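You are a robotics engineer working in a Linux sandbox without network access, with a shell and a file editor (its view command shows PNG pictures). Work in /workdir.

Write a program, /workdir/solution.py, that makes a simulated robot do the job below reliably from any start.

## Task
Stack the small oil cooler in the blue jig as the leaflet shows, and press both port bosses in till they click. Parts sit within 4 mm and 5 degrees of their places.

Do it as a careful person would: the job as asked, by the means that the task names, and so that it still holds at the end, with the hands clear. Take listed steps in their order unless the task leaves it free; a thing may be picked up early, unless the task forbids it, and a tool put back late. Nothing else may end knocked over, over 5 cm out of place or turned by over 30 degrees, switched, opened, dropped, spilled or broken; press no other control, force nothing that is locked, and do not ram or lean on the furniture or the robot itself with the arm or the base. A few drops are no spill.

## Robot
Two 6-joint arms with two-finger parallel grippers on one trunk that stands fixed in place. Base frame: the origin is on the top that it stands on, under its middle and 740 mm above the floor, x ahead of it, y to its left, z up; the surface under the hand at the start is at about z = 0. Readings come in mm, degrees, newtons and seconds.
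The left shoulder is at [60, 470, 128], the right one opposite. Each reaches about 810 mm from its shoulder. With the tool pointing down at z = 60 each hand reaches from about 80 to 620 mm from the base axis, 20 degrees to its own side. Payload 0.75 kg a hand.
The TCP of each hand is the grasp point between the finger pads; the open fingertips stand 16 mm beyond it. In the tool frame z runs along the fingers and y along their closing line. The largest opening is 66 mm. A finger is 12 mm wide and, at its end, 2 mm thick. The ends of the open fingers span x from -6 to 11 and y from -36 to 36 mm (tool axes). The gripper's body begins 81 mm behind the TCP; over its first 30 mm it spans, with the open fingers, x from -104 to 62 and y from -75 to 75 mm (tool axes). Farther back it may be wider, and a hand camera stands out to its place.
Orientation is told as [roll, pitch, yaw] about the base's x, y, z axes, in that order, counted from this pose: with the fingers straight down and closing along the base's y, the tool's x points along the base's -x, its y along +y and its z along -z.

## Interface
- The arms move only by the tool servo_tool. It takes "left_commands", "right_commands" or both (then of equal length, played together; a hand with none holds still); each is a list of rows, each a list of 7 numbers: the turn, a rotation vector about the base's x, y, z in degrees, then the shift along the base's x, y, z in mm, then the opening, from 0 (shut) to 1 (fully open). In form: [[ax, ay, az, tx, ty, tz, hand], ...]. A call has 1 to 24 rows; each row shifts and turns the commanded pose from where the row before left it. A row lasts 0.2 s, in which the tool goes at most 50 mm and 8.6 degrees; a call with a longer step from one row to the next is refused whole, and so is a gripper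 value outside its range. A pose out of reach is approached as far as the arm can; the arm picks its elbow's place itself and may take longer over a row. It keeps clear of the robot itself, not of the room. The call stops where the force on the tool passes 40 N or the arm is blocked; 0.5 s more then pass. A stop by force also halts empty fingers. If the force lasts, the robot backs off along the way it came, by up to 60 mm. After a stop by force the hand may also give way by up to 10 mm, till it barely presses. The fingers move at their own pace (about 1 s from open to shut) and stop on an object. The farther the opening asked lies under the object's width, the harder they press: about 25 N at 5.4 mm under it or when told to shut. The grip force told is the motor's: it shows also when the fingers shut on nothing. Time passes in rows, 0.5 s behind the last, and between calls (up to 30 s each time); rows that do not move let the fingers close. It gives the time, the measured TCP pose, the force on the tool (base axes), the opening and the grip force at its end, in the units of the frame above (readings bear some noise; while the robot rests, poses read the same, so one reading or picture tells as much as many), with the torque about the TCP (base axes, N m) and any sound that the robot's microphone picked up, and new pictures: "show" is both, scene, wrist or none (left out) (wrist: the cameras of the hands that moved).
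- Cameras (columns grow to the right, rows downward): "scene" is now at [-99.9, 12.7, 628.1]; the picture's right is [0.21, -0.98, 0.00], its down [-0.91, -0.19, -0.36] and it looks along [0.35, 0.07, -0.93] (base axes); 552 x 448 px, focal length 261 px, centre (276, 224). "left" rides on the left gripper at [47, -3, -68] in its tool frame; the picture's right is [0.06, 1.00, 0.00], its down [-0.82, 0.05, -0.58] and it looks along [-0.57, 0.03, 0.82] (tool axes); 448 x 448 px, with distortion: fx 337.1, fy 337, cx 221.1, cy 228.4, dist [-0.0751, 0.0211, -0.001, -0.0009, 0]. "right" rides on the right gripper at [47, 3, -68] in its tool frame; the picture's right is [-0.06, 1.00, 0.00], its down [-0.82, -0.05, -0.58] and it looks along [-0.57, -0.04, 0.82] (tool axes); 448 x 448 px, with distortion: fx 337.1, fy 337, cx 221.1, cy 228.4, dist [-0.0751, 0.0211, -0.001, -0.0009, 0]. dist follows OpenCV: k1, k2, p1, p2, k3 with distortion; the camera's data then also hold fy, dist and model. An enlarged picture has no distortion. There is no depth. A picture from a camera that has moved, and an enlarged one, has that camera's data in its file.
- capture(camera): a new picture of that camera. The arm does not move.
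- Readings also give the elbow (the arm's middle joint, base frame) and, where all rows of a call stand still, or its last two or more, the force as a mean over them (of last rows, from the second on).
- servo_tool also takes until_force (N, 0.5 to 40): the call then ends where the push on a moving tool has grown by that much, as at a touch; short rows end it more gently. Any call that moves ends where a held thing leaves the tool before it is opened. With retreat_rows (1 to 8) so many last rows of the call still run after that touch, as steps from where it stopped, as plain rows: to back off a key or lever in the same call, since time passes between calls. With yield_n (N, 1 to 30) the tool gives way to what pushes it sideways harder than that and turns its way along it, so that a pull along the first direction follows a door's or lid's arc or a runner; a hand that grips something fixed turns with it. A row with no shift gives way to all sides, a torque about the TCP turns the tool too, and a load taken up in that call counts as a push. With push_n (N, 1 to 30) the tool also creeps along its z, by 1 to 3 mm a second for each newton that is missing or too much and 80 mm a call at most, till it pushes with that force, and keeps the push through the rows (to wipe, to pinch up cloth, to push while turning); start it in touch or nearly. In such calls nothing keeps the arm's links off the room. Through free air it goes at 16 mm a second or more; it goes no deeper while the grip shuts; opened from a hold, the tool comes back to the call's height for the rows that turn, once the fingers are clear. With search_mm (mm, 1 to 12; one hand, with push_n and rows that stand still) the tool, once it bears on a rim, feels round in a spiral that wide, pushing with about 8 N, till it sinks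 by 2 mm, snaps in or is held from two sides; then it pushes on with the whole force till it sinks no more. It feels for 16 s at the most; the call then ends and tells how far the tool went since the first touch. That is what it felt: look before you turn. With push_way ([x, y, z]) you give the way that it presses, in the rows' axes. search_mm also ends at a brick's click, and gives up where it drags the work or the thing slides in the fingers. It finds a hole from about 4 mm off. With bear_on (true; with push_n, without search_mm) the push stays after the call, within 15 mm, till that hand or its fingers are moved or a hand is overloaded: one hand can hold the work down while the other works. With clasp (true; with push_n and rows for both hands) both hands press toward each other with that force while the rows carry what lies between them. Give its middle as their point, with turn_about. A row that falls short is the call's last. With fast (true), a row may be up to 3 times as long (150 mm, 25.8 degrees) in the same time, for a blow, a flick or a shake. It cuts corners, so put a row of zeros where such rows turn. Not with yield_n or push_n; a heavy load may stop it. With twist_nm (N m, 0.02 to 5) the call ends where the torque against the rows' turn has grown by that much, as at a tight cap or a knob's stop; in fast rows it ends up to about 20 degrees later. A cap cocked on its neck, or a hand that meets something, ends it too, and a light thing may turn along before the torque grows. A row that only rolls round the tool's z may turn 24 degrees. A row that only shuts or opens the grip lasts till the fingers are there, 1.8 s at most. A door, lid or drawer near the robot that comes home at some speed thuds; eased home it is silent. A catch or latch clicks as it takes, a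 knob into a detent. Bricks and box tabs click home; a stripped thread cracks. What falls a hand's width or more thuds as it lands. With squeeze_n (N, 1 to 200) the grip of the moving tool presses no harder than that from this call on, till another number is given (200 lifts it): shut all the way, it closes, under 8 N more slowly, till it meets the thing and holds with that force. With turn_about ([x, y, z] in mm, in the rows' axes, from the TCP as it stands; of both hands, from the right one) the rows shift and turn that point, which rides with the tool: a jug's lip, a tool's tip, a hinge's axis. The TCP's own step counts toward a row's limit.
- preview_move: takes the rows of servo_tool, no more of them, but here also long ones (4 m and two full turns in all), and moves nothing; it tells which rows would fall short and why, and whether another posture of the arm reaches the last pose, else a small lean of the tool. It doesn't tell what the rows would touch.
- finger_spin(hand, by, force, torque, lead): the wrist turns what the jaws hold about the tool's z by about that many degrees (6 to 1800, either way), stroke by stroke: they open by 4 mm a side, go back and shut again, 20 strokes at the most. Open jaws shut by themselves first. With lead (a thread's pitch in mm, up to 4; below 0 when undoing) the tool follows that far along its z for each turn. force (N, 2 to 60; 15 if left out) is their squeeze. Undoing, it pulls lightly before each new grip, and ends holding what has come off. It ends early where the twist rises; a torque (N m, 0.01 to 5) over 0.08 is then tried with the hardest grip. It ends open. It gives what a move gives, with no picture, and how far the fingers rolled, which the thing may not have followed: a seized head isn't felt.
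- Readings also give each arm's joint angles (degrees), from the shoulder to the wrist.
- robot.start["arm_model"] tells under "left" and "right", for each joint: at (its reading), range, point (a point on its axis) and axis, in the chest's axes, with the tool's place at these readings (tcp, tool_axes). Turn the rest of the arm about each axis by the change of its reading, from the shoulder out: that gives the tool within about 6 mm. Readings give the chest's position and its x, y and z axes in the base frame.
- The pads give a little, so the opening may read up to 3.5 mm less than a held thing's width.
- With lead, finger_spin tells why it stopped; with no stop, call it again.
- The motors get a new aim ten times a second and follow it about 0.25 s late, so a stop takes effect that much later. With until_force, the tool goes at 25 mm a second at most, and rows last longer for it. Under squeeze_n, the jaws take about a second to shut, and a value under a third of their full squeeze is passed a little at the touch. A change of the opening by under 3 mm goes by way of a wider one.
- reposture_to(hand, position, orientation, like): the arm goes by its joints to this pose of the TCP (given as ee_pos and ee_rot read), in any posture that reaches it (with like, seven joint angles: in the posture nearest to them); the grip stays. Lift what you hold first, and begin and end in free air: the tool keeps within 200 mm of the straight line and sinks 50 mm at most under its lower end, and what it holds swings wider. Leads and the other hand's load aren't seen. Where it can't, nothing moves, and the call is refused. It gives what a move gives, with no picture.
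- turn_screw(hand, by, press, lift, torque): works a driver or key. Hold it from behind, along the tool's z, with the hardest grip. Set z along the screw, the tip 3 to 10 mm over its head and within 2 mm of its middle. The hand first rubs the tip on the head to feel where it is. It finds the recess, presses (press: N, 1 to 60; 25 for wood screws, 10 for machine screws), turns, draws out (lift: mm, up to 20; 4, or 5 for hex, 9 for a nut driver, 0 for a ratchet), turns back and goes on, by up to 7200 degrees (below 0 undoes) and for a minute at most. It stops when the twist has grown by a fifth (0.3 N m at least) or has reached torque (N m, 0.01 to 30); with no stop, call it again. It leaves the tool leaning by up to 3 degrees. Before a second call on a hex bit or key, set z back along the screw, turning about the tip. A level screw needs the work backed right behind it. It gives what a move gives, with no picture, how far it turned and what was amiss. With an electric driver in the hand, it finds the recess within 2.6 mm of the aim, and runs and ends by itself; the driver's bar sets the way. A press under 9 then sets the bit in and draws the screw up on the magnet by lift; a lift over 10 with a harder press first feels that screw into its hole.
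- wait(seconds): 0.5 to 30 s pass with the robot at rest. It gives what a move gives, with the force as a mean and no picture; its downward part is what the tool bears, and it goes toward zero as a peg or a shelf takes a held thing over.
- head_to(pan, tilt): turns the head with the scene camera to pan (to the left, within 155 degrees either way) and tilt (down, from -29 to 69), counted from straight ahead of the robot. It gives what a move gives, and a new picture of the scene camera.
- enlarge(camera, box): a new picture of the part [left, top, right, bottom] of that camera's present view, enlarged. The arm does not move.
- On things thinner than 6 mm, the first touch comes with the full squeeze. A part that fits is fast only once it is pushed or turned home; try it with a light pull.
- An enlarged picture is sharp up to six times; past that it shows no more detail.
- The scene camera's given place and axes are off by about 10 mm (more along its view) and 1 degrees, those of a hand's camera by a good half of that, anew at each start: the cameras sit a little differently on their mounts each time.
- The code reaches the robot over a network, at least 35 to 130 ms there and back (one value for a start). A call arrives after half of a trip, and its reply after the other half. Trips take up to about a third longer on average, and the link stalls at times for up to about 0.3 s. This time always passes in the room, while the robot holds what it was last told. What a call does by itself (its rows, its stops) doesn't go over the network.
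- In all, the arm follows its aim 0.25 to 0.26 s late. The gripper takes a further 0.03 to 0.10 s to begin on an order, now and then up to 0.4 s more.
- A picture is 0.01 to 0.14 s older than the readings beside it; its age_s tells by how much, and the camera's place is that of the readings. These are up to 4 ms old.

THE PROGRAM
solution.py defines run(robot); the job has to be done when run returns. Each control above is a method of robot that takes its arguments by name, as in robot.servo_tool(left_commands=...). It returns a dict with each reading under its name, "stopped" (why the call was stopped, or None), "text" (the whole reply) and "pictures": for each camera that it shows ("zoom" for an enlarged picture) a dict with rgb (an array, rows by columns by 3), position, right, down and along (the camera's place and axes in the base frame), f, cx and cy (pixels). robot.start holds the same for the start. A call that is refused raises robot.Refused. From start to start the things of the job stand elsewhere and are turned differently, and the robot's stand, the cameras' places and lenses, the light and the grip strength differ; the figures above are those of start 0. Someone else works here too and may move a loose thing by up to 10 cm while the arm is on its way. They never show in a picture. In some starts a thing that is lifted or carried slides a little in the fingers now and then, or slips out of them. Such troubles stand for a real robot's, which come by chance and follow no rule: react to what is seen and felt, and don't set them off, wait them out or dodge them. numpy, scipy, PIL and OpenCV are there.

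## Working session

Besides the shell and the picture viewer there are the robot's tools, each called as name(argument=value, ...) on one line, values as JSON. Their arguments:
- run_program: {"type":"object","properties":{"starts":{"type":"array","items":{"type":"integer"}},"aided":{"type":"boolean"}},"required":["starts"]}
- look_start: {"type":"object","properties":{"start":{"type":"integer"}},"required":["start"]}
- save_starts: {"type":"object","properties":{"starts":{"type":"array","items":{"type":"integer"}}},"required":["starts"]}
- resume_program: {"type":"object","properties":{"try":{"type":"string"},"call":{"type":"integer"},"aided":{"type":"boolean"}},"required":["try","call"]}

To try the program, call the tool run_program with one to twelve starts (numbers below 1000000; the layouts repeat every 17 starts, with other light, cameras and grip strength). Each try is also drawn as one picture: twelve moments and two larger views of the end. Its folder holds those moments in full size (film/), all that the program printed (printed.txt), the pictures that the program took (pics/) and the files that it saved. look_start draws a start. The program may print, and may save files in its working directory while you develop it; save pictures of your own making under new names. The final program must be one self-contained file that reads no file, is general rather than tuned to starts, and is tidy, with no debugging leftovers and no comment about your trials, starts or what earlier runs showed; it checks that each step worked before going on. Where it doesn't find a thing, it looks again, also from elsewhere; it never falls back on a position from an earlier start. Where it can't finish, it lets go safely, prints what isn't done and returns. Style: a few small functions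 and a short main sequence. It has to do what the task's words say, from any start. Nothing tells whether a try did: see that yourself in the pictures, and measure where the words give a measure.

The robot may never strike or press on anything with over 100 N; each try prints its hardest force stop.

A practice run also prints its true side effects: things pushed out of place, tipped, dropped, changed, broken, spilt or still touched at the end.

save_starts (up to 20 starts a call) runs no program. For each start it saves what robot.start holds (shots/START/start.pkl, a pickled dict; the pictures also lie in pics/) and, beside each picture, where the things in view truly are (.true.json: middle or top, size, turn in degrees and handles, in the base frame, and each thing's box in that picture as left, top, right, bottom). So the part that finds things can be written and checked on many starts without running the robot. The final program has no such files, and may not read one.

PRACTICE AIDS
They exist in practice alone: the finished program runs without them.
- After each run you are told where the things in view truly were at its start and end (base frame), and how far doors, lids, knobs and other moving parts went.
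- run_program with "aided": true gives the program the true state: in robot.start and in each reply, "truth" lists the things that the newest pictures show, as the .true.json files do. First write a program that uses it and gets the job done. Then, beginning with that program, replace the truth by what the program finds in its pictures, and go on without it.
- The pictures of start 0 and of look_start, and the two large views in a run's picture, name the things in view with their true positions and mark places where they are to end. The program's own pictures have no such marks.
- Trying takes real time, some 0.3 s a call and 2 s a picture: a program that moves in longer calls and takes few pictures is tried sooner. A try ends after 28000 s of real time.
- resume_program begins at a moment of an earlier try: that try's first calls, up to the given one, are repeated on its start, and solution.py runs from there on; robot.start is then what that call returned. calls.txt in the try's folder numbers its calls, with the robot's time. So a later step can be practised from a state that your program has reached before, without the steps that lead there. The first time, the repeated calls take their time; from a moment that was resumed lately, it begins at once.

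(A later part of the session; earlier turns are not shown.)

```bash
cd /workdir && cat src/c_parts.py src/d_arm.py
```

```text
# ---------------------------------------------------------------- the parts (origin: middle of the underside, x along the row)

class Shape:
    """A part's length, width and height, its outline, the solids that hide things, and the turns to look for."""

    def __init__(self, size, edges, solids=None, turns=range(0, 180, 3)):
        self.size, self.edges, self.turns = np.array(size, float), np.vstack(edges), turns
        self.solids = solids or [block(HERE, size[0] - 0.4, size[1] - 0.4, 0.2, size[2] - 0.2)]
        self.twins = [self]
        self.corners = cloud((-0.5, -0.25, 0, 0.25, 0.5), (-0.5, 0, 0.5), (0, 0.5, 1)) * size

    def outline(self, eye):
        """The edges to look for from a point nearby, in the part's own axes."""
        return self.edges

    def sharpen(self, m, view):
        """Betters a fitted pose by what the outline does not tell."""
        return m

    def shows(self, m, view, share):
        """Whether the part is there, given the share of its outline that was found."""
        return share > 0.38


class Fin(Shape):
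    """A sheet in sixteen folds; it begins and ends on the side of x that sense names."""

    def __init__(self, sense):
        high, low = np.array([(5 * sense, 18, 80), (-5 * sense, 18, 78.1)])
        cap = [line(a, a * (1, -1, 1), step=2) for a in (high, low)] + [
            line(high * (1, s, 1), low * (1, s, 1), step=1) for s in (-1, 1)]
        super().__init__((10, 36, 80), cap, [block(HERE, 9.6, 35.4, 0.1, 77.9)])
        self.sense = sense

    def outline(self, eye):
        x = 5 * np.sign(eye[0])
        return np.vstack([self.edges] + [line((x, y, 3), (x, y, 77)) for y in (-17.85, 17.85)])

    def sharpen(self, m, view):
        """Swings the strip about its top till its crests lie on the light lines in the picture."""
        side = np.sign(apply(inv(m), view.camera[:3, 3])[0])
        crests = np.arange(5, 71, 5) + 2.5 * (side != self.sense)
        points = cloud([5 * side], range(-12, 13, 4), (crests + [[0], [-2.5], [2.5]]).ravel())
        angles = np.arange(-4, 4, 0.05)
        swung = [m @ pose(5 * side, 0, 78, ry=angle) @ pose(-5 * side, 0, -78) for angle in angles]
        pixels = view.project(np.array([apply(n, points) for n in swung])).astype("f4")
        light = cv2.remap(view.lab[..., 0] + view.lab[..., 2], pixels, None, cv2.INTER_LINEAR)
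        crest, below, above = light.reshape(len(angles), 7, 3, -1).mean(1).transpose(1, 0, 2)
        score = np.tanh((crest - (below + above) / 2) / 20).mean(1)
        return swung[score.argmax()] if score.max() > 0.4 else m

    def shows(self, m, view, share):
        """The folds look mottled from the side, where an empty gap is smooth."""
        side = np.sign(apply(inv(m), view.camera[:3, 3])[1])
        pixels = view.project(apply(m, cloud((-2, 0, 2), [18 * side], np.arange(25, 72, 1.25)))).astype("f4")
        light = cv2.remap(view.lab[..., 0], pixels.reshape(3, -1, 2), None, cv2.INTER_LINEAR)
        return share > 0.82 or np.median(abs(light[:, 2:] - light[:, :-2])) > 5


class Strip(Shape):
    """A tall, thin part with rounded long edges and bevelled ends."""

    def __init__(self, size, edges, radius, bevel):
        length, width, height = size
        super().__init__(size, edges, [block(HERE, length - 0.5, width - 2 * radius - 0.5, 2.5, height - 2.5),
                                       block(HERE, length - 2 * radius - 0.5, width - 0.5, 2.5, height - 2.5)])
        self.radius, self.bevel = radius, bevel

    def outline(self, eye):
        height, middles = self.size[2], np.r_[self.size[:2] / 2 - self.radius, 0]
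        rim = np.vstack([rectangle(0, 0, 0, *self.size[:2], ANY, 2, self.radius), circle(0, 0, 0, self.radius, ANY, 16)[1::2]])
        rim[-8:, :3] += np.sign(rim[-8:, 6:9]) * middles
        facing = np.sum(rim[:, 6:9] * (eye - rim[:, :3]), 1)
        bottom, top, shoulder = rim.copy(), rim.copy(), np.array([0, 0, 2.3 * self.bevel])
        bottom[:, :3] += np.where(facing[:, None] < 0.43 * eye[2], shoulder, -self.bevel * rim[:, 6:9])
        top[:, :3] += (0, 0, height) - np.where(facing[:, None] > 0.43 * (height - eye[2]), shoulder, self.bevel * rim[:, 6:9])
        sides = [line(middle + self.radius * out + (0, 0, 3), middle + self.radius * out + (0, 0, height - 3), out)
                 for middle in cloud((-1, 1), (-1, 1), [0]) * middles
                 for out in unit(np.cross(eye - middle, [(0, 0, 1), (0, 0, -1)])) if (out * middle >= 0).all()]
        return np.vstack([self.edges, bottom[facing > 0], top, *sides])


class Boss(Shape):
    """A thick ring on a short spigot."""

    def __init__(self):
        super().__init__((26.4, 26.4, 24), [circle(0, 0, 24, 12.8, GREY), circle(0, 0, 24, 6.2, DARK, 16)],
                         [block(pose(rz=turn), 23.5, 9.7, SPIGOT + 0.5, 23.4) for turn in range(0, 180, 45)], [0])

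    def outline(self, eye):
        shoulder, sides = circle(0, 0, SPIGOT + 0.4, 13.2), unit(np.cross(eye, [(0, 0, 1), (0, 0, -1)]))
        edges = [circle(0, 0, 24, 12.8, n=32), circle(0, 0, 24, 6.2), shoulder[shoulder[:, 6:9] @ eye > 13]]
        edges += [line(13.2 * out + (0, 0, SPIGOT), 13.2 * out + (0, 0, 24), out) for out in sides]
        if eye[2] < 0.6 * np.hypot(*eye[:2]):
            spigot = circle(0, 0, 0.3, 8.9)
            edges += [line(9.2 * out, 9.2 * out + (0, 0, SPIGOT), out, step=1.5) for out in sides]
            edges += [spigot[(spigot[:, 6:9] @ eye > 0) | (eye[2] < 0)]]
        return np.vstack(edges)


HERE = np.eye(4)
TUBE_SLOTS, PLATE_SLOTS = (-47.5, -28.5, -9.5, 9.5, 28.5, 47.5), (-64.5, 64.5)
FIN_GAPS, PORTS = (-57, -38, -19, 0, 19, 38, 57), (-48, 48)
RACK_TUBES, RACK_PLATES, RACK_FINS = (-75, -45, -15, 15, 45, 75), (-105, 105), (-90, -60, -30, 0, 30, 60, 90)
JIG_FLOOR, RACK_FLOOR, SLOT_DEPTH, HEADER_FLOOR, SPIGOT = 10.0, 6.0, 22.0, 8.0, 6.0
STOPS = [(s * 86.8, 0, 12.5, 40) for s in (-1, 1)] + [(s * 62.5, t * 33.6, 25, 12.5) for s in (-1, 1) for t in (-1, 1)]


def slots(z, tube, width):
    return ([rectangle(x, 0, z, tube, width, DARK, 4) for x in TUBE_SLOTS]
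            + [rectangle(x, 0, z, tube - 4, width, DARK, 4) for x in PLATE_SLOTS])


def crate(length, width, height, cue=ANY):
    return [rectangle(0, 0, height, length, width, cue, 4), rectangle(0, 0, 0, length, width, cue, 6),
            uprights(length, width, 0, height, cue, 6)]


JIG = Shape((240, 120, 24),
            [rectangle(0, 0, 9.5, 239.3, 119.3, GREY, 6), rectangle(0, 0, 1, 239.3, 119.3, DARK, 8),
             rectangle(0, -49, 10.1, 70.5, 12.3, YELLOW)]
            + [rectangle(x, y, z, a, b, DARK, 6) for x, y, a, b in STOPS for z in (10.1, 22.6)],
            [block(HERE, 238.6, 118.6, 1.3, 9)] + [block(pose(x, y), a - 0.3, b - 0.3, 10.2, 22.5) for x, y, a, b in STOPS],
            range(0, 360, 3))
TANK = Shape((160, 54, 30), [rectangle(0, 0, 30, 160, 54, GREY, 4), rectangle(0, 0, 0, 160, 54, ANY, 6),
                             *slots(30, 11.7, 39.5)])
HEADER = Shape((160, 54, 14), [rectangle(0, 0, 14, 160, 54, GREY, 4), rectangle(0, 0, 0, 160, 54, ANY, 6),
                               rectangle(0, 0, 8, 154, 48, LIGHT, 6), *slots(8, 9.4, 37.4)],
               [block(HERE, 159.6, 53.6, 0.2, 7.8)] + [block(pose(0, s * 25.7), 159, 2, 0, 13.7) for s in (-1, 1)]
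               + [block(pose(s * 78.7), 2, 53, 0, 13.7) for s in (-1, 1)])
COVER = Shape((153, 47, 32), [rectangle(0, 0, 31.7, 153, 47, GREY, 4), *crate(153, 47, 31.7)[1:],
                              *[circle(x, 0, 32, 9.6, ANY) for x in PORTS]])
SEATED_COVER = Shape(COVER.size, [line((-74, s * 23.5, 31.7), (74, s * 23.5, 31.7), step=4) for s in (-1, 1)]
                     + [circle(x, 0, 32, 9.6, DARK, 48) for x in PORTS])
BOSS = Boss()
# How a boss can rest: upright, on the rims of spigot and ring, or on its side; the ring's middle is over the origin.
RING = np.array([0, 0, 15.0])
STANCES = HERE, pose(z=16.5, ry=47) @ pose(*-RING), pose(z=13.2, ry=90) @ pose(*-RING)
TUBE = Strip((8, 36, 116), [rectangle(0, y, 116, 4, 6, DARK, 2.5, 0.8) for y in (-11, -3.65, 3.65, 11)], 3, 1)
PLATE = Strip((4, 36, 116), [rectangle(0, 0, 115.3, 4, 36, ANY, 3, 1)], 0.5, 1)
FIN, TURNED_FIN = Fin(1), Fin(-1)
FIN.twins = TURNED_FIN.twins = [FIN, TURNED_FIN]
TUBE_RACK = Shape((250, 70, 26.5), crate(250, 70, 26.5, DARK))
FIN_RACK = Shape((219.5, 69.5, 27), crate(219.5, 69.5, 27, DARK))
STACK = Shape((160, 54, 160), crate(160, 54, 160))
WALL = Shape((2000, 100, 900), [line((-130, 50, 0), (230, 50, 0), (0, -1, 0), BROWN, 6)])      # its foot on the table
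LEAN = pose(rx=-30)
LEAFLET = Shape((426, 160, 261), [moved(pose(y=-80) @ LEAN @ pose(z=151, rx=90), rectangle(0, 0, 0, 426, 302, LIGHT, 6))],
                [block(pose(y=-80) @ LEAN @ pose(y=20.5), 425, 40, 1, 301)], range(-130, -50, 2))


def joined(base, items):
    """A shape with further (shape, pose) standing in it."""
    size = np.r_[base.size[:2], max([base.size[2]] + [m[2, 3] + shape.size[2] for shape, m in items])]
    return Shape(size, [base.edges] + [moved(m, shape.edges) for shape, m in items],
                 base.solids + [s @ inv(m) for shape, m in items for s in shape.solids], base.turns)


def stock(shape, places, z=RACK_FLOOR):
    return [(shape, pose(x, 0, z)) for x in places]


# ---------------------------------------------------------------- an arm with soft, sticky joints

JOINTS = [0, 1, 3, 4, 5, 6]
FULL_GAP = 66.0
DOWN = np.diag([-1.0, 1, -1, 1])
BAND = np.array([0.13, 1.05, 0.35, 0.14, 0.22, 0.17])       # degrees that friction holds each joint back
SCATTER = np.array([0.04, 0.1, 0.1, 0.07, 0.1, 0.1])        # degrees by which a small step of each joint may miss


class Trouble(Exception):
    """A step that did not work out."""


def between(a, b, share):
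    """The pose part of the way from a to b, on a straight line."""
    step = share * offset(a, b)
    m = pose(0, 0, 0, *step[3:]) @ a
    m[:3, 3] = a[:3, 3] + step[:3]
    return m


def offset(a, b):
    """The shift and the turn, in the base's axes, that take pose a to pose b."""
    return np.r_[b[:3, 3] - a[:3, 3], twist(b @ inv(a))[3:]]


class Arm:
    """Moves the true tool, which lies off the read one by a shift and by a bias of the wrist's joints."""

    def __init__(self, robot, side):
        self.robot, self.side = robot, side
        model = robot.start["arm_model"][side]
        chest = frame(robot.start["chest position"], *robot.start["chest axes"])
        self.zero, self.limits = np.array(model["at"])[JOINTS], np.array(model["range"])[JOINTS].T
        self.points = apply(chest, model["point"])[JOINTS]
        self.axes = unit(np.array(model["axis"])[JOINTS] @ chest[:3, :3].T)
        self.home = chest @ frame(model["tcp"], *model["tool_axes"])
        self.shift, self.bias, self.opening, self.sounds = np.zeros(3), np.zeros(6), FULL_GAP, ""
        self.friction = np.c_[np.zeros(6), BAND]
        self.doubt = np.array([np.diag([0.3, 0.12 * band]) ** 2 for band in BAND])
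        self.note(robot.start)
        self.aim = self.forward(self.joints)[0]

    def forward(self, joints):
        """The read pose of the tool, and its shift and turn per degree of each joint."""
        m, axes, points = np.eye(4), [], []
        for axis, point, angle in zip(self.axes, self.points, joints - self.zero):
            axes.append(m[:3, :3] @ axis)
            points.append(apply(m, point))
            turn = pose(0, 0, 0, *(angle * axis))
            turn[:3, 3] = point - turn[:3, :3] @ point
            m = m @ turn
        m = m @ self.home
        return m, np.vstack([np.cross(axes, m[:3, 3] - points).T * DEG, np.transpose(axes)])

    def inverse(self, target, joints):
        for _ in range(20):
            m, jacobian = self.forward(joints)
            step = np.linalg.solve(jacobian, offset(m, target))
            joints = joints + step * min(1, 25 / max(abs(step).max(), 1e-9))
            if abs(step).max() < 0.02:
                return joints
        raise Trouble(f"the {self.side} arm does not reach")

    def tool_at(self, joints):
        return pose(*self.shift) @ self.forward(joints + self.bias)[0]

    def joints_for(self, target, near=None):
        """The read joint angles that put the true tool at a pose, with the elbow up."""
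        if near is None:
            wrist = apply(target, (0, 0, -200)) - self.points[0]
            heading, sense = np.arctan2(wrist[1], wrist[0]) / DEG, np.sign(self.axes[0, 2])
            near = np.array([sense * heading, 0, 80, 0, 90, sense * (heading - yaw_of(target @ DOWN))])
            return (self.joints_for(target, near) + 180) % 360 - 180
        return self.inverse(pose(*-self.shift) @ target, near + self.bias) - self.bias

    @property
    def tool(self):
        return self.tool_at(self.joints)

    def correct(self, seen, truth):
        """Learns that something fixed to the hand, or seen by it, is at truth and not at seen."""
        wanted = truth @ inv(seen) @ self.tool
        for _ in range(3):
            m, jacobian = self.forward(self.joints + self.bias)
            self.bias = self.bias + np.r_[0, 0, 0, np.linalg.solve(jacobian[3:, 3:], offset(m, wanted)[3:])]
        self.shift = self.shift + offset(self.tool, wanted)[:3]

    def note(self, reply):
        read = pose(*reply[self.side + "_ee_pos"])
        read[:3, :3] = Rotation.from_euler("xyz", reply[self.side + "_ee_rot"], degrees=True).as_matrix()
        self.reply, self.gap = reply, reply[self.side + "_finger_gap"]
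        self.joints = self.inverse(read @ DOWN, np.array(reply[self.side + "_joint angles"])[JOINTS])

    def row(self, step):
        return [*map(float, np.roll(step, 3)), float(self.opening / FULL_GAP)]

    def play(self, aims, **options):
        """Sends the motors through these aims; tells whether they ran to the end."""
        rows = []
        for aim in aims:
            step = offset(self.aim, aim)
            parts = int(max(np.linalg.norm(step[:3]) / 49, np.linalg.norm(step[3:]) / 8.5)) + 1
            rows += [self.row(step / parts)] * parts
            self.aim = aim
        for i in range(0, len(rows), 24):
            self.note(self.robot.servo_tool(**{self.side + "_commands": rows[i:i + 24]}, **options))
            self.sounds += str(self.reply.get("heard", ""))
            if self.reply["stopped"] or "out of reach" in self.reply["text"]:
                self.aim = self.forward(self.joints)[0]
                self.doubt[:, 0, 0] += 0.5
                return False
        return True

    def drive(self, track, free=True):
        """Runs through joint angles, each joint led by its friction, and takes most of the lead off at the end."""
        sag, band = self.friction.T
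        before, aims, way, travel = self.joints, [], np.zeros(6), 0
        for joints in track:
            step = joints - before
            turned = np.where(abs(step) > 0.004, np.sign(step), way)
            if not aims and turned[:3].any():
                aims.append(before + sag + band * turned)
            way, before, travel = turned, joints, travel + abs(step).max()
            aims.append(joints + sag + band * way)
        aims += [aims[-1], before + sag + 0.4 * band * way]
        if not self.play([self.forward(aim)[0] for aim in aims]):
            raise Trouble(f"the {self.side} arm did not get there: {self.reply['stopped'] or 'out of reach'}")
        if free:
            self.learn(before - self.joints, way, travel)

    def learn(self, lag, way, travel):
        """Updates each moved joint's sag and friction from how far it fell short."""
        self.doubt[:, 0, 0] += (SCATTER * min(0.8 + 0.1 * travel, 4)) ** 2
        for j in np.flatnonzero(way):
            row = np.array([1, way[j]])
            gain = self.doubt[j] @ row / (row @ self.doubt[j] @ row + SCATTER[j] ** 2)
            self.friction[j] += gain * np.clip(lag[j], -1, 1)
            self.doubt[j] += np.diag([0, (0.01 * BAND[j]) ** 2]) - np.outer(gain, row @ self.doubt[j])

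    def straight(self, target, speed, joints=None):
        """The joint angles, a row apart, along a straight line to a true pose; speed is in mm/s."""
        track = [self.joints if joints is None else joints]
        start = self.tool_at(track[0])
        step = offset(start, target)
        rows = int(5 * max(np.linalg.norm(step[:3]), 5 * np.linalg.norm(step[3:])) / speed) + 1
        for share in np.linspace(0, 1, rows + 1)[1:]:
            track.append(self.joints_for(between(start, target, share), track[-1]))
        return track[1:]

    def follow(self, track, free=True):
        """Drives along a track, easing into its end."""
        last = track[-1] - (track[-2] if len(track) > 1 else self.joints)
        if abs(last).max() > 0.7:
            track = track[:-1] + [track[-1] - share * last for share in (0.35, 0.1, 0)]
        self.drive(track, free)

    def move(self, target, speed=120, free=True):
        self.follow(self.straight(target, speed), free)

    def approach(self, target, speed, free=True):
        """Moves toward a possible touch; close to its base, where the arm is stiff, it goes slower."""
        reach = np.linalg.norm((self.tool[:3, 3] - self.points[0])[:2])
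        self.move(target, min(speed, reach ** 2 / 1300), free)

    def settle(self, target, point=(0, 0, 0), allowed=(0.6, 0.6, 1.5, 0.7, 0.7, 0.7), tries=6):
        """Nudges the fewest joints till a point of the tool is within the allowed shift and turn of its place."""
        for _ in range(tries):
            tool, jacobian = self.tool, self.forward(self.joints + self.bias)[1]
            error = offset(tool @ pose(*point), target @ pose(*point)) / allowed
            if abs(error).max() < 1:
                break
            jacobian[:3] += np.cross(jacobian[3:].T * DEG, tool[:3, :3] @ point).T
            jacobian /= np.array(allowed)[:, None]
            steps = [used * (np.linalg.pinv(jacobian * used) @ error) for used in itertools.product((0, 1), repeat=6)]
            self.drive([self.joints + min(steps, key=lambda step: np.sum((error - jacobian @ step) ** 2)
                                          + np.sum((jacobian * SCATTER * (step != 0)) ** 2))])

    def grip(self, opening):
        self.opening = opening
        self.play([self.aim])
```

```bash
cd /workdir && cat src/e_find.py src/f_hand.py src/g_bench.py
```

```text
# ---------------------------------------------------------------- finding things

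def level(m, z=0.0):
    return pose(m[0, 3], m[1, 3], z, rz=yaw_of(m))


def locate(shape, guess, views, span, turn, solids=(), spread=(3, 1, 1), cell=1.5, count=2, lifts=(0,)):
    """The best fit (share, pose) of a shape within span (mm) and turn (degrees) of a guess."""
    z = shape.edges[:, 2].mean()
    reach = np.hypot(*abs(shape.edges[:, :2]).max(0))
    step = min(8, 1.5 * cell / reach / DEG)
    turns = step * np.arange(-round(turn / step), round(turn / step) + 1) if len(shape.turns) > 1 else [0]
    fits = []
    for lift in lifts:
        start = pose(z=lift) @ guess
        plan = Plan(views, start[:2, 3], span + reach + np.ptp(shape.edges[:, 2]) + 5, start[2, 3] + z, cell, solids)
        fits += plan.search(shape.edges, start, span, turns, shape.solids, count, 6)

    def worth(found):
        return found[0] - 0.006 * max(0, np.linalg.norm((found[1] - guess)[:2, 3]) - 25)

    return max((refine(shape.edges, start, views, solids, shape.solids, (9, 9, *spread, 4), blur=1.6 * cell)[1::-1]
                for _, start in sorted(fits, key=worth, reverse=True)[:count + 1]), key=worth)


def scan(shape, views, solids):
    """The likeliest places (share, pose) of a shape anywhere on the table."""
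    low = shape.edges[shape.edges[:, 2] < 40]
    reach, found, starts = np.hypot(*shape.size[:2]) / 2, [], []
    for middle in itertools.product((300, 560) if shape is LEAFLET else (40, 300), (-390, -130, 130, 390)):
        plan = Plan(views, middle, 160 + reach, low[:, 2].mean(), 3 if reach > 50 else 1.5, solids)
        found += plan.search(low, pose(*middle), 135, shape.turns, shape.solids, 3, 25)
    for _, m in sorted(found, key=lambda fit: -fit[0]):
        if all(np.linalg.norm(m[:3, 3] - other[:3, 3]) > 22 for other in starts):
            starts.append(m)
    fits = [locate(shape, m, views, 22, 4, solids, (8, 1.5, 1.5), count=1) for m in starts[:7]]
    seen = [len(views[-1].sight(moved(m, shape.edges), solids)[0]) / len(shape.edges) for _, m in fits]
    return [(share * min(1, part / 0.4), m) for (share, m), part in zip(fits, seen)]


def is_tipped(m):
    return m[2, 2] < 0.9


def thinned(edges, flat):
    """Leaves out the samples that crowd on others where they show."""
    kept = []
    for i, point in enumerate(flat):
        if (np.linalg.norm(flat[kept] - point, axis=1) > 1.6).all():
            kept.append(i)
    return edges[kept]


def locate_boss(view, middle, stance, solids, turns=(0,)):
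    """The best fit (share, level pose under it) of a boss in a stance, within 35 mm of a point."""
    plan, own = Plan([view], middle, 70, 14, 1.0, solids), [s @ inv(stance) for s in BOSS.solids]

    def outline(m):
        edges = moved(stance, BOSS.outline(apply(inv(m @ stance), plan.eye)))
        edges = edges[~hidden(edges[:, :3], apply(inv(m), plan.eye), own)]
        return thinned(edges, plan.onto(apply(m, edges[:, :3])))

    def weight(m):
        """Less for a boss that is partly hidden, or that is no greyer than what is around it."""
        inside, around = apply(m @ stance, RING + cloud(*[(-5, 0, 5)] * 3)), apply(m, circle(0, 0, 14, 26)[:, :3])
        seen = len(view.sight(moved(m, outline(m)), solids)[0]) / len(outline(m))
        return seen * (1 if view.tint(inside) < 0.7 * view.tint(around) else 0.6)

    starts = [start for m in (pose(*middle[:2], rz=turn) for turn in turns)
              for start in plan.search(outline(m), m, 35, [0], own, 1 if len(turns) > 1 else 8, 6)]
    starts = sorted(starts, key=lambda start: -start[0] * weight(start[1]))[:4]
    fits = [refine(outline(m), m, [view], solids, own, (4, 4, 6, 1, 1, 8)) for _, m in starts]
    return max(((share * weight(m), m) for m, share, _ in fits), key=lambda found: found[0])


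def overlap(shape, m, other, n):
    """Whether the middle strip of one footprint runs into another footprint."""
    strip = np.outer(np.linspace(-0.4, 0.4, 9), (shape.size[0], 0, 0))
    return (abs(apply(inv(level(n)) @ level(m), strip)[:, :2]) < other.size[:2] / 2).all(1).any()


# ---------------------------------------------------------------- a hand with its camera

TIP, PAD = np.array([3.0, 0, 16]), np.array([3.0, 0, 11])
BODY = np.vstack([cloud((-20, -7, 7, 20), np.linspace(-76, 76, 9), (-68, -100)),                # rail
                  cloud((30, 40, 51, 62), (-9, 9), (-72, -84, -95)),                            # camera
                  cloud(np.linspace(-108, -50, 6), (-23, 23), (-85, -110, -135)),               # housing opposite it
                  cloud((-35, 35), (-35, 35), (-120, -145, -170, -200, -230))])                 # wrist


def finger_edges(gap):
    """The fingers' outline as their camera sees it, in the tool's axes."""
    edges = []
    for s in (-1, 1):
        near, outer, far = np.array([(8, s * gap / 2, 16), (8, s * (gap / 2 + 1.5), 16), (-1.9, s * gap / 2, 16)])
        edges += [line(outer, outer + (5.15, s * 11.7, -26), (0, s, 1), DARK, 1.5),
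                  line(far, far + (-9.45, s * 2.65, -26), (-1, 0, 0), DARK, 1.5), line(near, far, (0, 0, 1), DARK, 1)]
    return np.vstack(edges)


def finger_solids(gap):
    return [np.array([[0, 0, 1, -16.5], [0, 0, -1, -70], [1, 0, 0.3, -13.3], [-1, 0, 0.4, -8.9],
                      [0, -s, 0, gap / 2 - 0.3], [0, s, 0.5, -gap / 2 - 10]]) for s in (-1, 1)]


def body_solids(gap):
    return ([block(HERE, 46, 156, -102, -66), block(pose(50), 26, 22, -97, -70), block(pose(-64), 92, 50, -137, -83),
             block(HERE, 72, 72, -260, -100)] + [block(pose(y=s * (gap / 2 + 13)), 62, 24, -66, -33) for s in (-1, 1)])


def finger_points(gap):
    g = gap / 2
    return np.vstack([cloud((-2, 8), (-g - 2, g + 2), [16]), cloud((-12, 0, 14), (-g - 14, -g - 2, g + 2, g + 14), [-10]),
                      cloud((-30, -15, 0, 15, 30), (-g - 23, -g - 3, g + 3, g + 23), (-35, -55))])


class Hand(Arm):
    """An arm with its camera's pose in the tool (eye) and the thing that it holds, at the pose hold in the tool."""

    def __init__(self, robot, side, wall):
        super().__init__(robot, side)
        self.lens, self.wall = View(robot.start["pictures"][side]), wall
        self.eye = inv(self.tool) @ self.lens.camera
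        self.thing, self.hold, self.place, self.fixes, self.parked = None, None, None, {}, False

    @property
    def load(self):
        """The pose of the held thing."""
        return self.tool @ self.hold

    def grips(self, thing):
        return abs(self.gap - thing.shape.size[1] + 1) < 4

    def lens_at(self, tool):
        """The camera as it would be aimed from a pose of the tool."""
        self.lens.camera = tool @ self.eye
        return self.lens

    def view(self, points=None):
        """A picture of the hand's camera, enlarged to some points if these are given."""
        lens = self.lens_at(self.tool)
        if points is None:
            return View(self.robot.capture(camera=self.side)["pictures"][self.side], lens.camera)
        return View(self.robot.enlarge(camera=self.side, box=lens.box(points))["pictures"]["zoom"], lens.camera)

    def solids(self, whole=False):
        """The fingers, or the whole gripper, as things that hide others."""
        gap, back = self.gap + (2 if self.thing else 0), inv(self.tool)
        return [s @ back for s in finger_solids(gap) + (body_solids(gap) if whole else [])]

    def find_fingers(self):
        """Measures where the camera sits on the gripper, from the open fingers in its picture."""
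        view, edges = self.view(), finger_edges(self.gap)
        view.camera = self.eye
        fits = [refine(edges, pose(*start), [view], spread=(8, 8, 8, 0.3, 0.3, 0.3), prior=HERE, blur=3)
                for start in cloud((-6, 0, 6), (-6, 0, 6), (-6, 6))]
        m, share, _ = max(fits, key=lambda found: found[1])
        if share > 0.75:
            self.eye = inv(m) @ self.eye
        return share > 0.75

    def work_at(self, place):
        """Takes up the corrections that were last found at this place; tells whether there are any."""
        self.place = place
        self.shift, self.bias = self.fixes.get(place, (self.shift, self.bias))
        return place in self.fixes

    def correct(self, seen, truth):
        super().correct(seen, truth)
        self.fixes[self.place] = self.shift, self.bias

    def outside(self):
        """Points on the gripper and on what it holds, in the tool's axes."""
        if not self.thing:
            return np.vstack([BODY, finger_points(self.opening)])
        return np.vstack([BODY, finger_points(self.gap), apply(self.hold, self.thing.shape.corners)])


# ---------------------------------------------------------------- the bench as the head camera sees it

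BASES = np.array([(60, -470), (60, 470)])
FEET = [block(pose(*base), a, a, 0, z) for base in BASES for a, z in ((190, 12), (130, 160))]
ROBOT = FEET + [block(HERE, 60, 60, 0, 900), block(HERE, 105, 105, 0, 30)]


class Thing:
    """A part with its last known pose; one that stands in a rack or in the jig keeps its pose within that."""

    def __init__(self, name, shape, local=None, rack=None):
        self.name, self.shape, self.local, self.rack = name, shape, local, rack
        self.home = rack, local     # where it was taken from
        self.spot = np.zeros(3)     # where it was last

    @property
    def pose(self):
        return self.rack.pose @ self.local if self.rack else self.local

    def lay(self, m, rack=None):
        self.local, self.rack = inv(rack.pose) @ m if rack else m, rack
        self.spot = self.spot if m is None else m[:3, 3]

    def solids(self):
        return [s @ inv(self.pose) for s in self.shape.solids]

    def outline(self, view):
        return moved(self.pose, self.shape.outline(apply(inv(self.pose), view.camera[:3, 3])))


class Bench:
    def __init__(self, robot):
        self.robot, self.levelling = robot, HERE
        self.jig, self.leaflet = Thing("jig", JIG), Thing("leaflet", LEAFLET)
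        self.wall = Thing("wall", WALL, pose(330, BASES[0, 1] - 150))       # taken to be close by till it is seen
        self.tank, self.header, self.cover = Thing("lower tank", TANK), Thing("header plate", HEADER), Thing("upper tank", COVER)
        self.bosses = [Thing(f"boss {i}", BOSS) for i in (1, 2)]
        self.racks = [Thing("tube rack", TUBE_RACK), Thing("fin rack", FIN_RACK)]
        self.tubes, self.plates, self.fins = (
            [Thing(f"{name} {i + 1}", shape, pose(x, 0, RACK_FLOOR), rack) for i, x in enumerate(places)]
            for name, shape, places, rack in (("tube", TUBE, RACK_TUBES, self.racks[0]),
                                              ("side plate", PLATE, RACK_PLATES, self.racks[0]),
                                              ("fin strip", FIN, RACK_FINS, self.racks[1])))
        self.loose = [self.tank, self.header, self.cover, *self.bosses]
        self.things = [self.jig, self.wall, self.leaflet, *self.loose, *self.racks, *self.tubes, *self.plates, *self.fins]
        self.whole = None

    def known(self, but=()):
        """The things that stand at a known place, without some and what stands in those."""
        return [t for t in self.things if (t.rack or t).local is not None and t not in but and t.rack not in but]

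    def solids(self, *but):
        return [s for t in self.known(but) for s in t.solids()]

    def group(self, thing):
        """A thing and what stands in it."""
        return [thing] + [t for t in self.things if t.rack is thing]

    def outline(self, thing):
        """The shape of a thing together with what stands in it."""
        items = [(t.shape, t.local) for t in self.group(thing)[1:]]
        return joined(thing.shape, items) if items else thing.shape

    def fit_group(self, thing, view, solids, about, spread):
        """Fits a thing with all in it, as moving with the pose about; gives what fit gives."""
        group = self.group(thing)
        edges = moved(inv(about), np.vstack([t.outline(view) for t in group]))
        return fit(edges, about, view, solids + self.solids(thing), [s @ about for t in group for s in t.solids()], spread)

    def levelled(self, picture):
        view = View(picture)
        view.camera = self.levelling @ view.camera
        return view

    def zoom(self, points):
        return self.levelled(self.robot.enlarge(camera="scene", box=self.whole.box(points))["pictures"]["zoom"])

    def zoom_on(self, shape, m, margin=15):
        return self.zoom(apply(m, shape.corners + margin * np.sign(shape.corners - (0, 0, 1))))

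    def overview(self):
        self.whole = self.levelled(self.robot.head_to(pan=0, tilt=69)["pictures"]["scene"])
        return [self.zoom(cloud((-110, 440), ys, [20])) for ys in ((-20, 490), (-490, 20))] + [self.whole]

    def find(self, things, views, solids=()):
        """Looks for the things all over the table; the best fits take their places first. Gives those not found."""
        shapes, solids = {thing: self.outline(thing) for thing in things}, [*solids, *FEET, *self.solids(*things)]
        fits, eye = {shape: scan(shape, views, solids) for shape in set(shapes.values())}, views[0].camera[:3, 3]
        for thing in things:
            thing.lay(None)
        for share, m, thing in sorted([(*fit, t) for t in things for fit in fits[shapes[t]]],
                                      key=lambda fit: (-fit[0], np.linalg.norm(fit[1][:3, 3] - fit[2].spot))):
            if thing.local is None and share > (0.45 if thing in self.racks else 0.68) and not any(
                    overlap(thing.shape, m, t.shape, t.pose) or overlap(t.shape, t.pose, thing.shape, m)
                    for t in self.known([self.leaflet, self.wall])):
                thing.lay(on_table(m, thing.shape.edges[:, 2].mean(), eye))
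        return [thing for thing in things if thing.local is None]

    def find_stance(self, boss, view, solids=()):
        """Finds how a boss rests where it has been seen, or else anywhere around where it was last."""
        shifts = [0] if boss.local is not None else cloud((-70, 0, 70), (-70, 0, 70), [0])
        solids = [*solids, *FEET, *self.solids(boss)]
        fits = [(*locate_boss(view, boss.spot + shift, stance, solids, range(0, 360, 12) if is_tipped(stance) else [0]), stance)
                for shift in shifts for stance in STANCES]
        note('stances', np.round(np.reshape([f[0] for f in fits], (-1, 3)).max(0) * 100))
        share, m, stance = max(fits, key=lambda fit: fit[0])
        if share > 0.56:
            boss.lay(on_table(m, 14, view.camera[:3, 3]) @ stance)

    def shows(self, thing):
        """Whether the head camera sees a part where it is taken to be; gives the pose that it sees, or None."""
        shape, m = thing.shape, thing.pose
        view = self.zoom_on(shape, m)
        seen, share, _ = fit(shape.outline(apply(inv(m), view.camera[:3, 3])), m, view, self.solids(thing), shape.solids,
                             (2.5, 2.5, 0.5, 0.5, 1, 1))
        return seen if shape.shows(m, view, share) else None

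    def find_wall(self, view):
        """The wall on the right stands where the table ends."""
        (score, m), = Plan([view], (330, -720), 330, 0, 3).search(WALL.edges, pose(330, -770), (3, 170), range(-6, 7), count=1)
        if score > 0.25:
            self.wall.lay(m)

    def survey(self):
        """Finds the jig, levels the camera by it, and finds all else; gives what is missing."""
        views = self.overview()
        share, m = max(scan(JIG, views, []), key=lambda fit: fit[0])
        if share < 0.6:
            raise Trouble("the jig is nowhere to be seen")
        close = self.zoom(apply(m, JIG.corners * 1.1))
        m = refine(JIG.edges, m, [close], own=JIG.solids, spread=(20, 20, 20, 1, 1, 5), prior=level(m, m[2, 3]))[0]
        change = level(m) @ inv(m)
        self.levelling = change @ self.levelling
        for view in views:
            view.camera = change @ view.camera
        self.jig.lay(level(m))
        self.find_wall(self.whole)
        return [thing for group in ([self.leaflet], self.loose, self.racks) for thing in self.find(group, views)]


def on_table(m, z, eye):
    """Slides a fitted pose along the line of sight to its point at height z, down onto the table."""
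    point = apply(m, (0, 0, z))
    return pose(*(eye + (point - eye) * (z - eye[2]) / (point[2] - eye[2]))[:2], rz=yaw_of(m))
```

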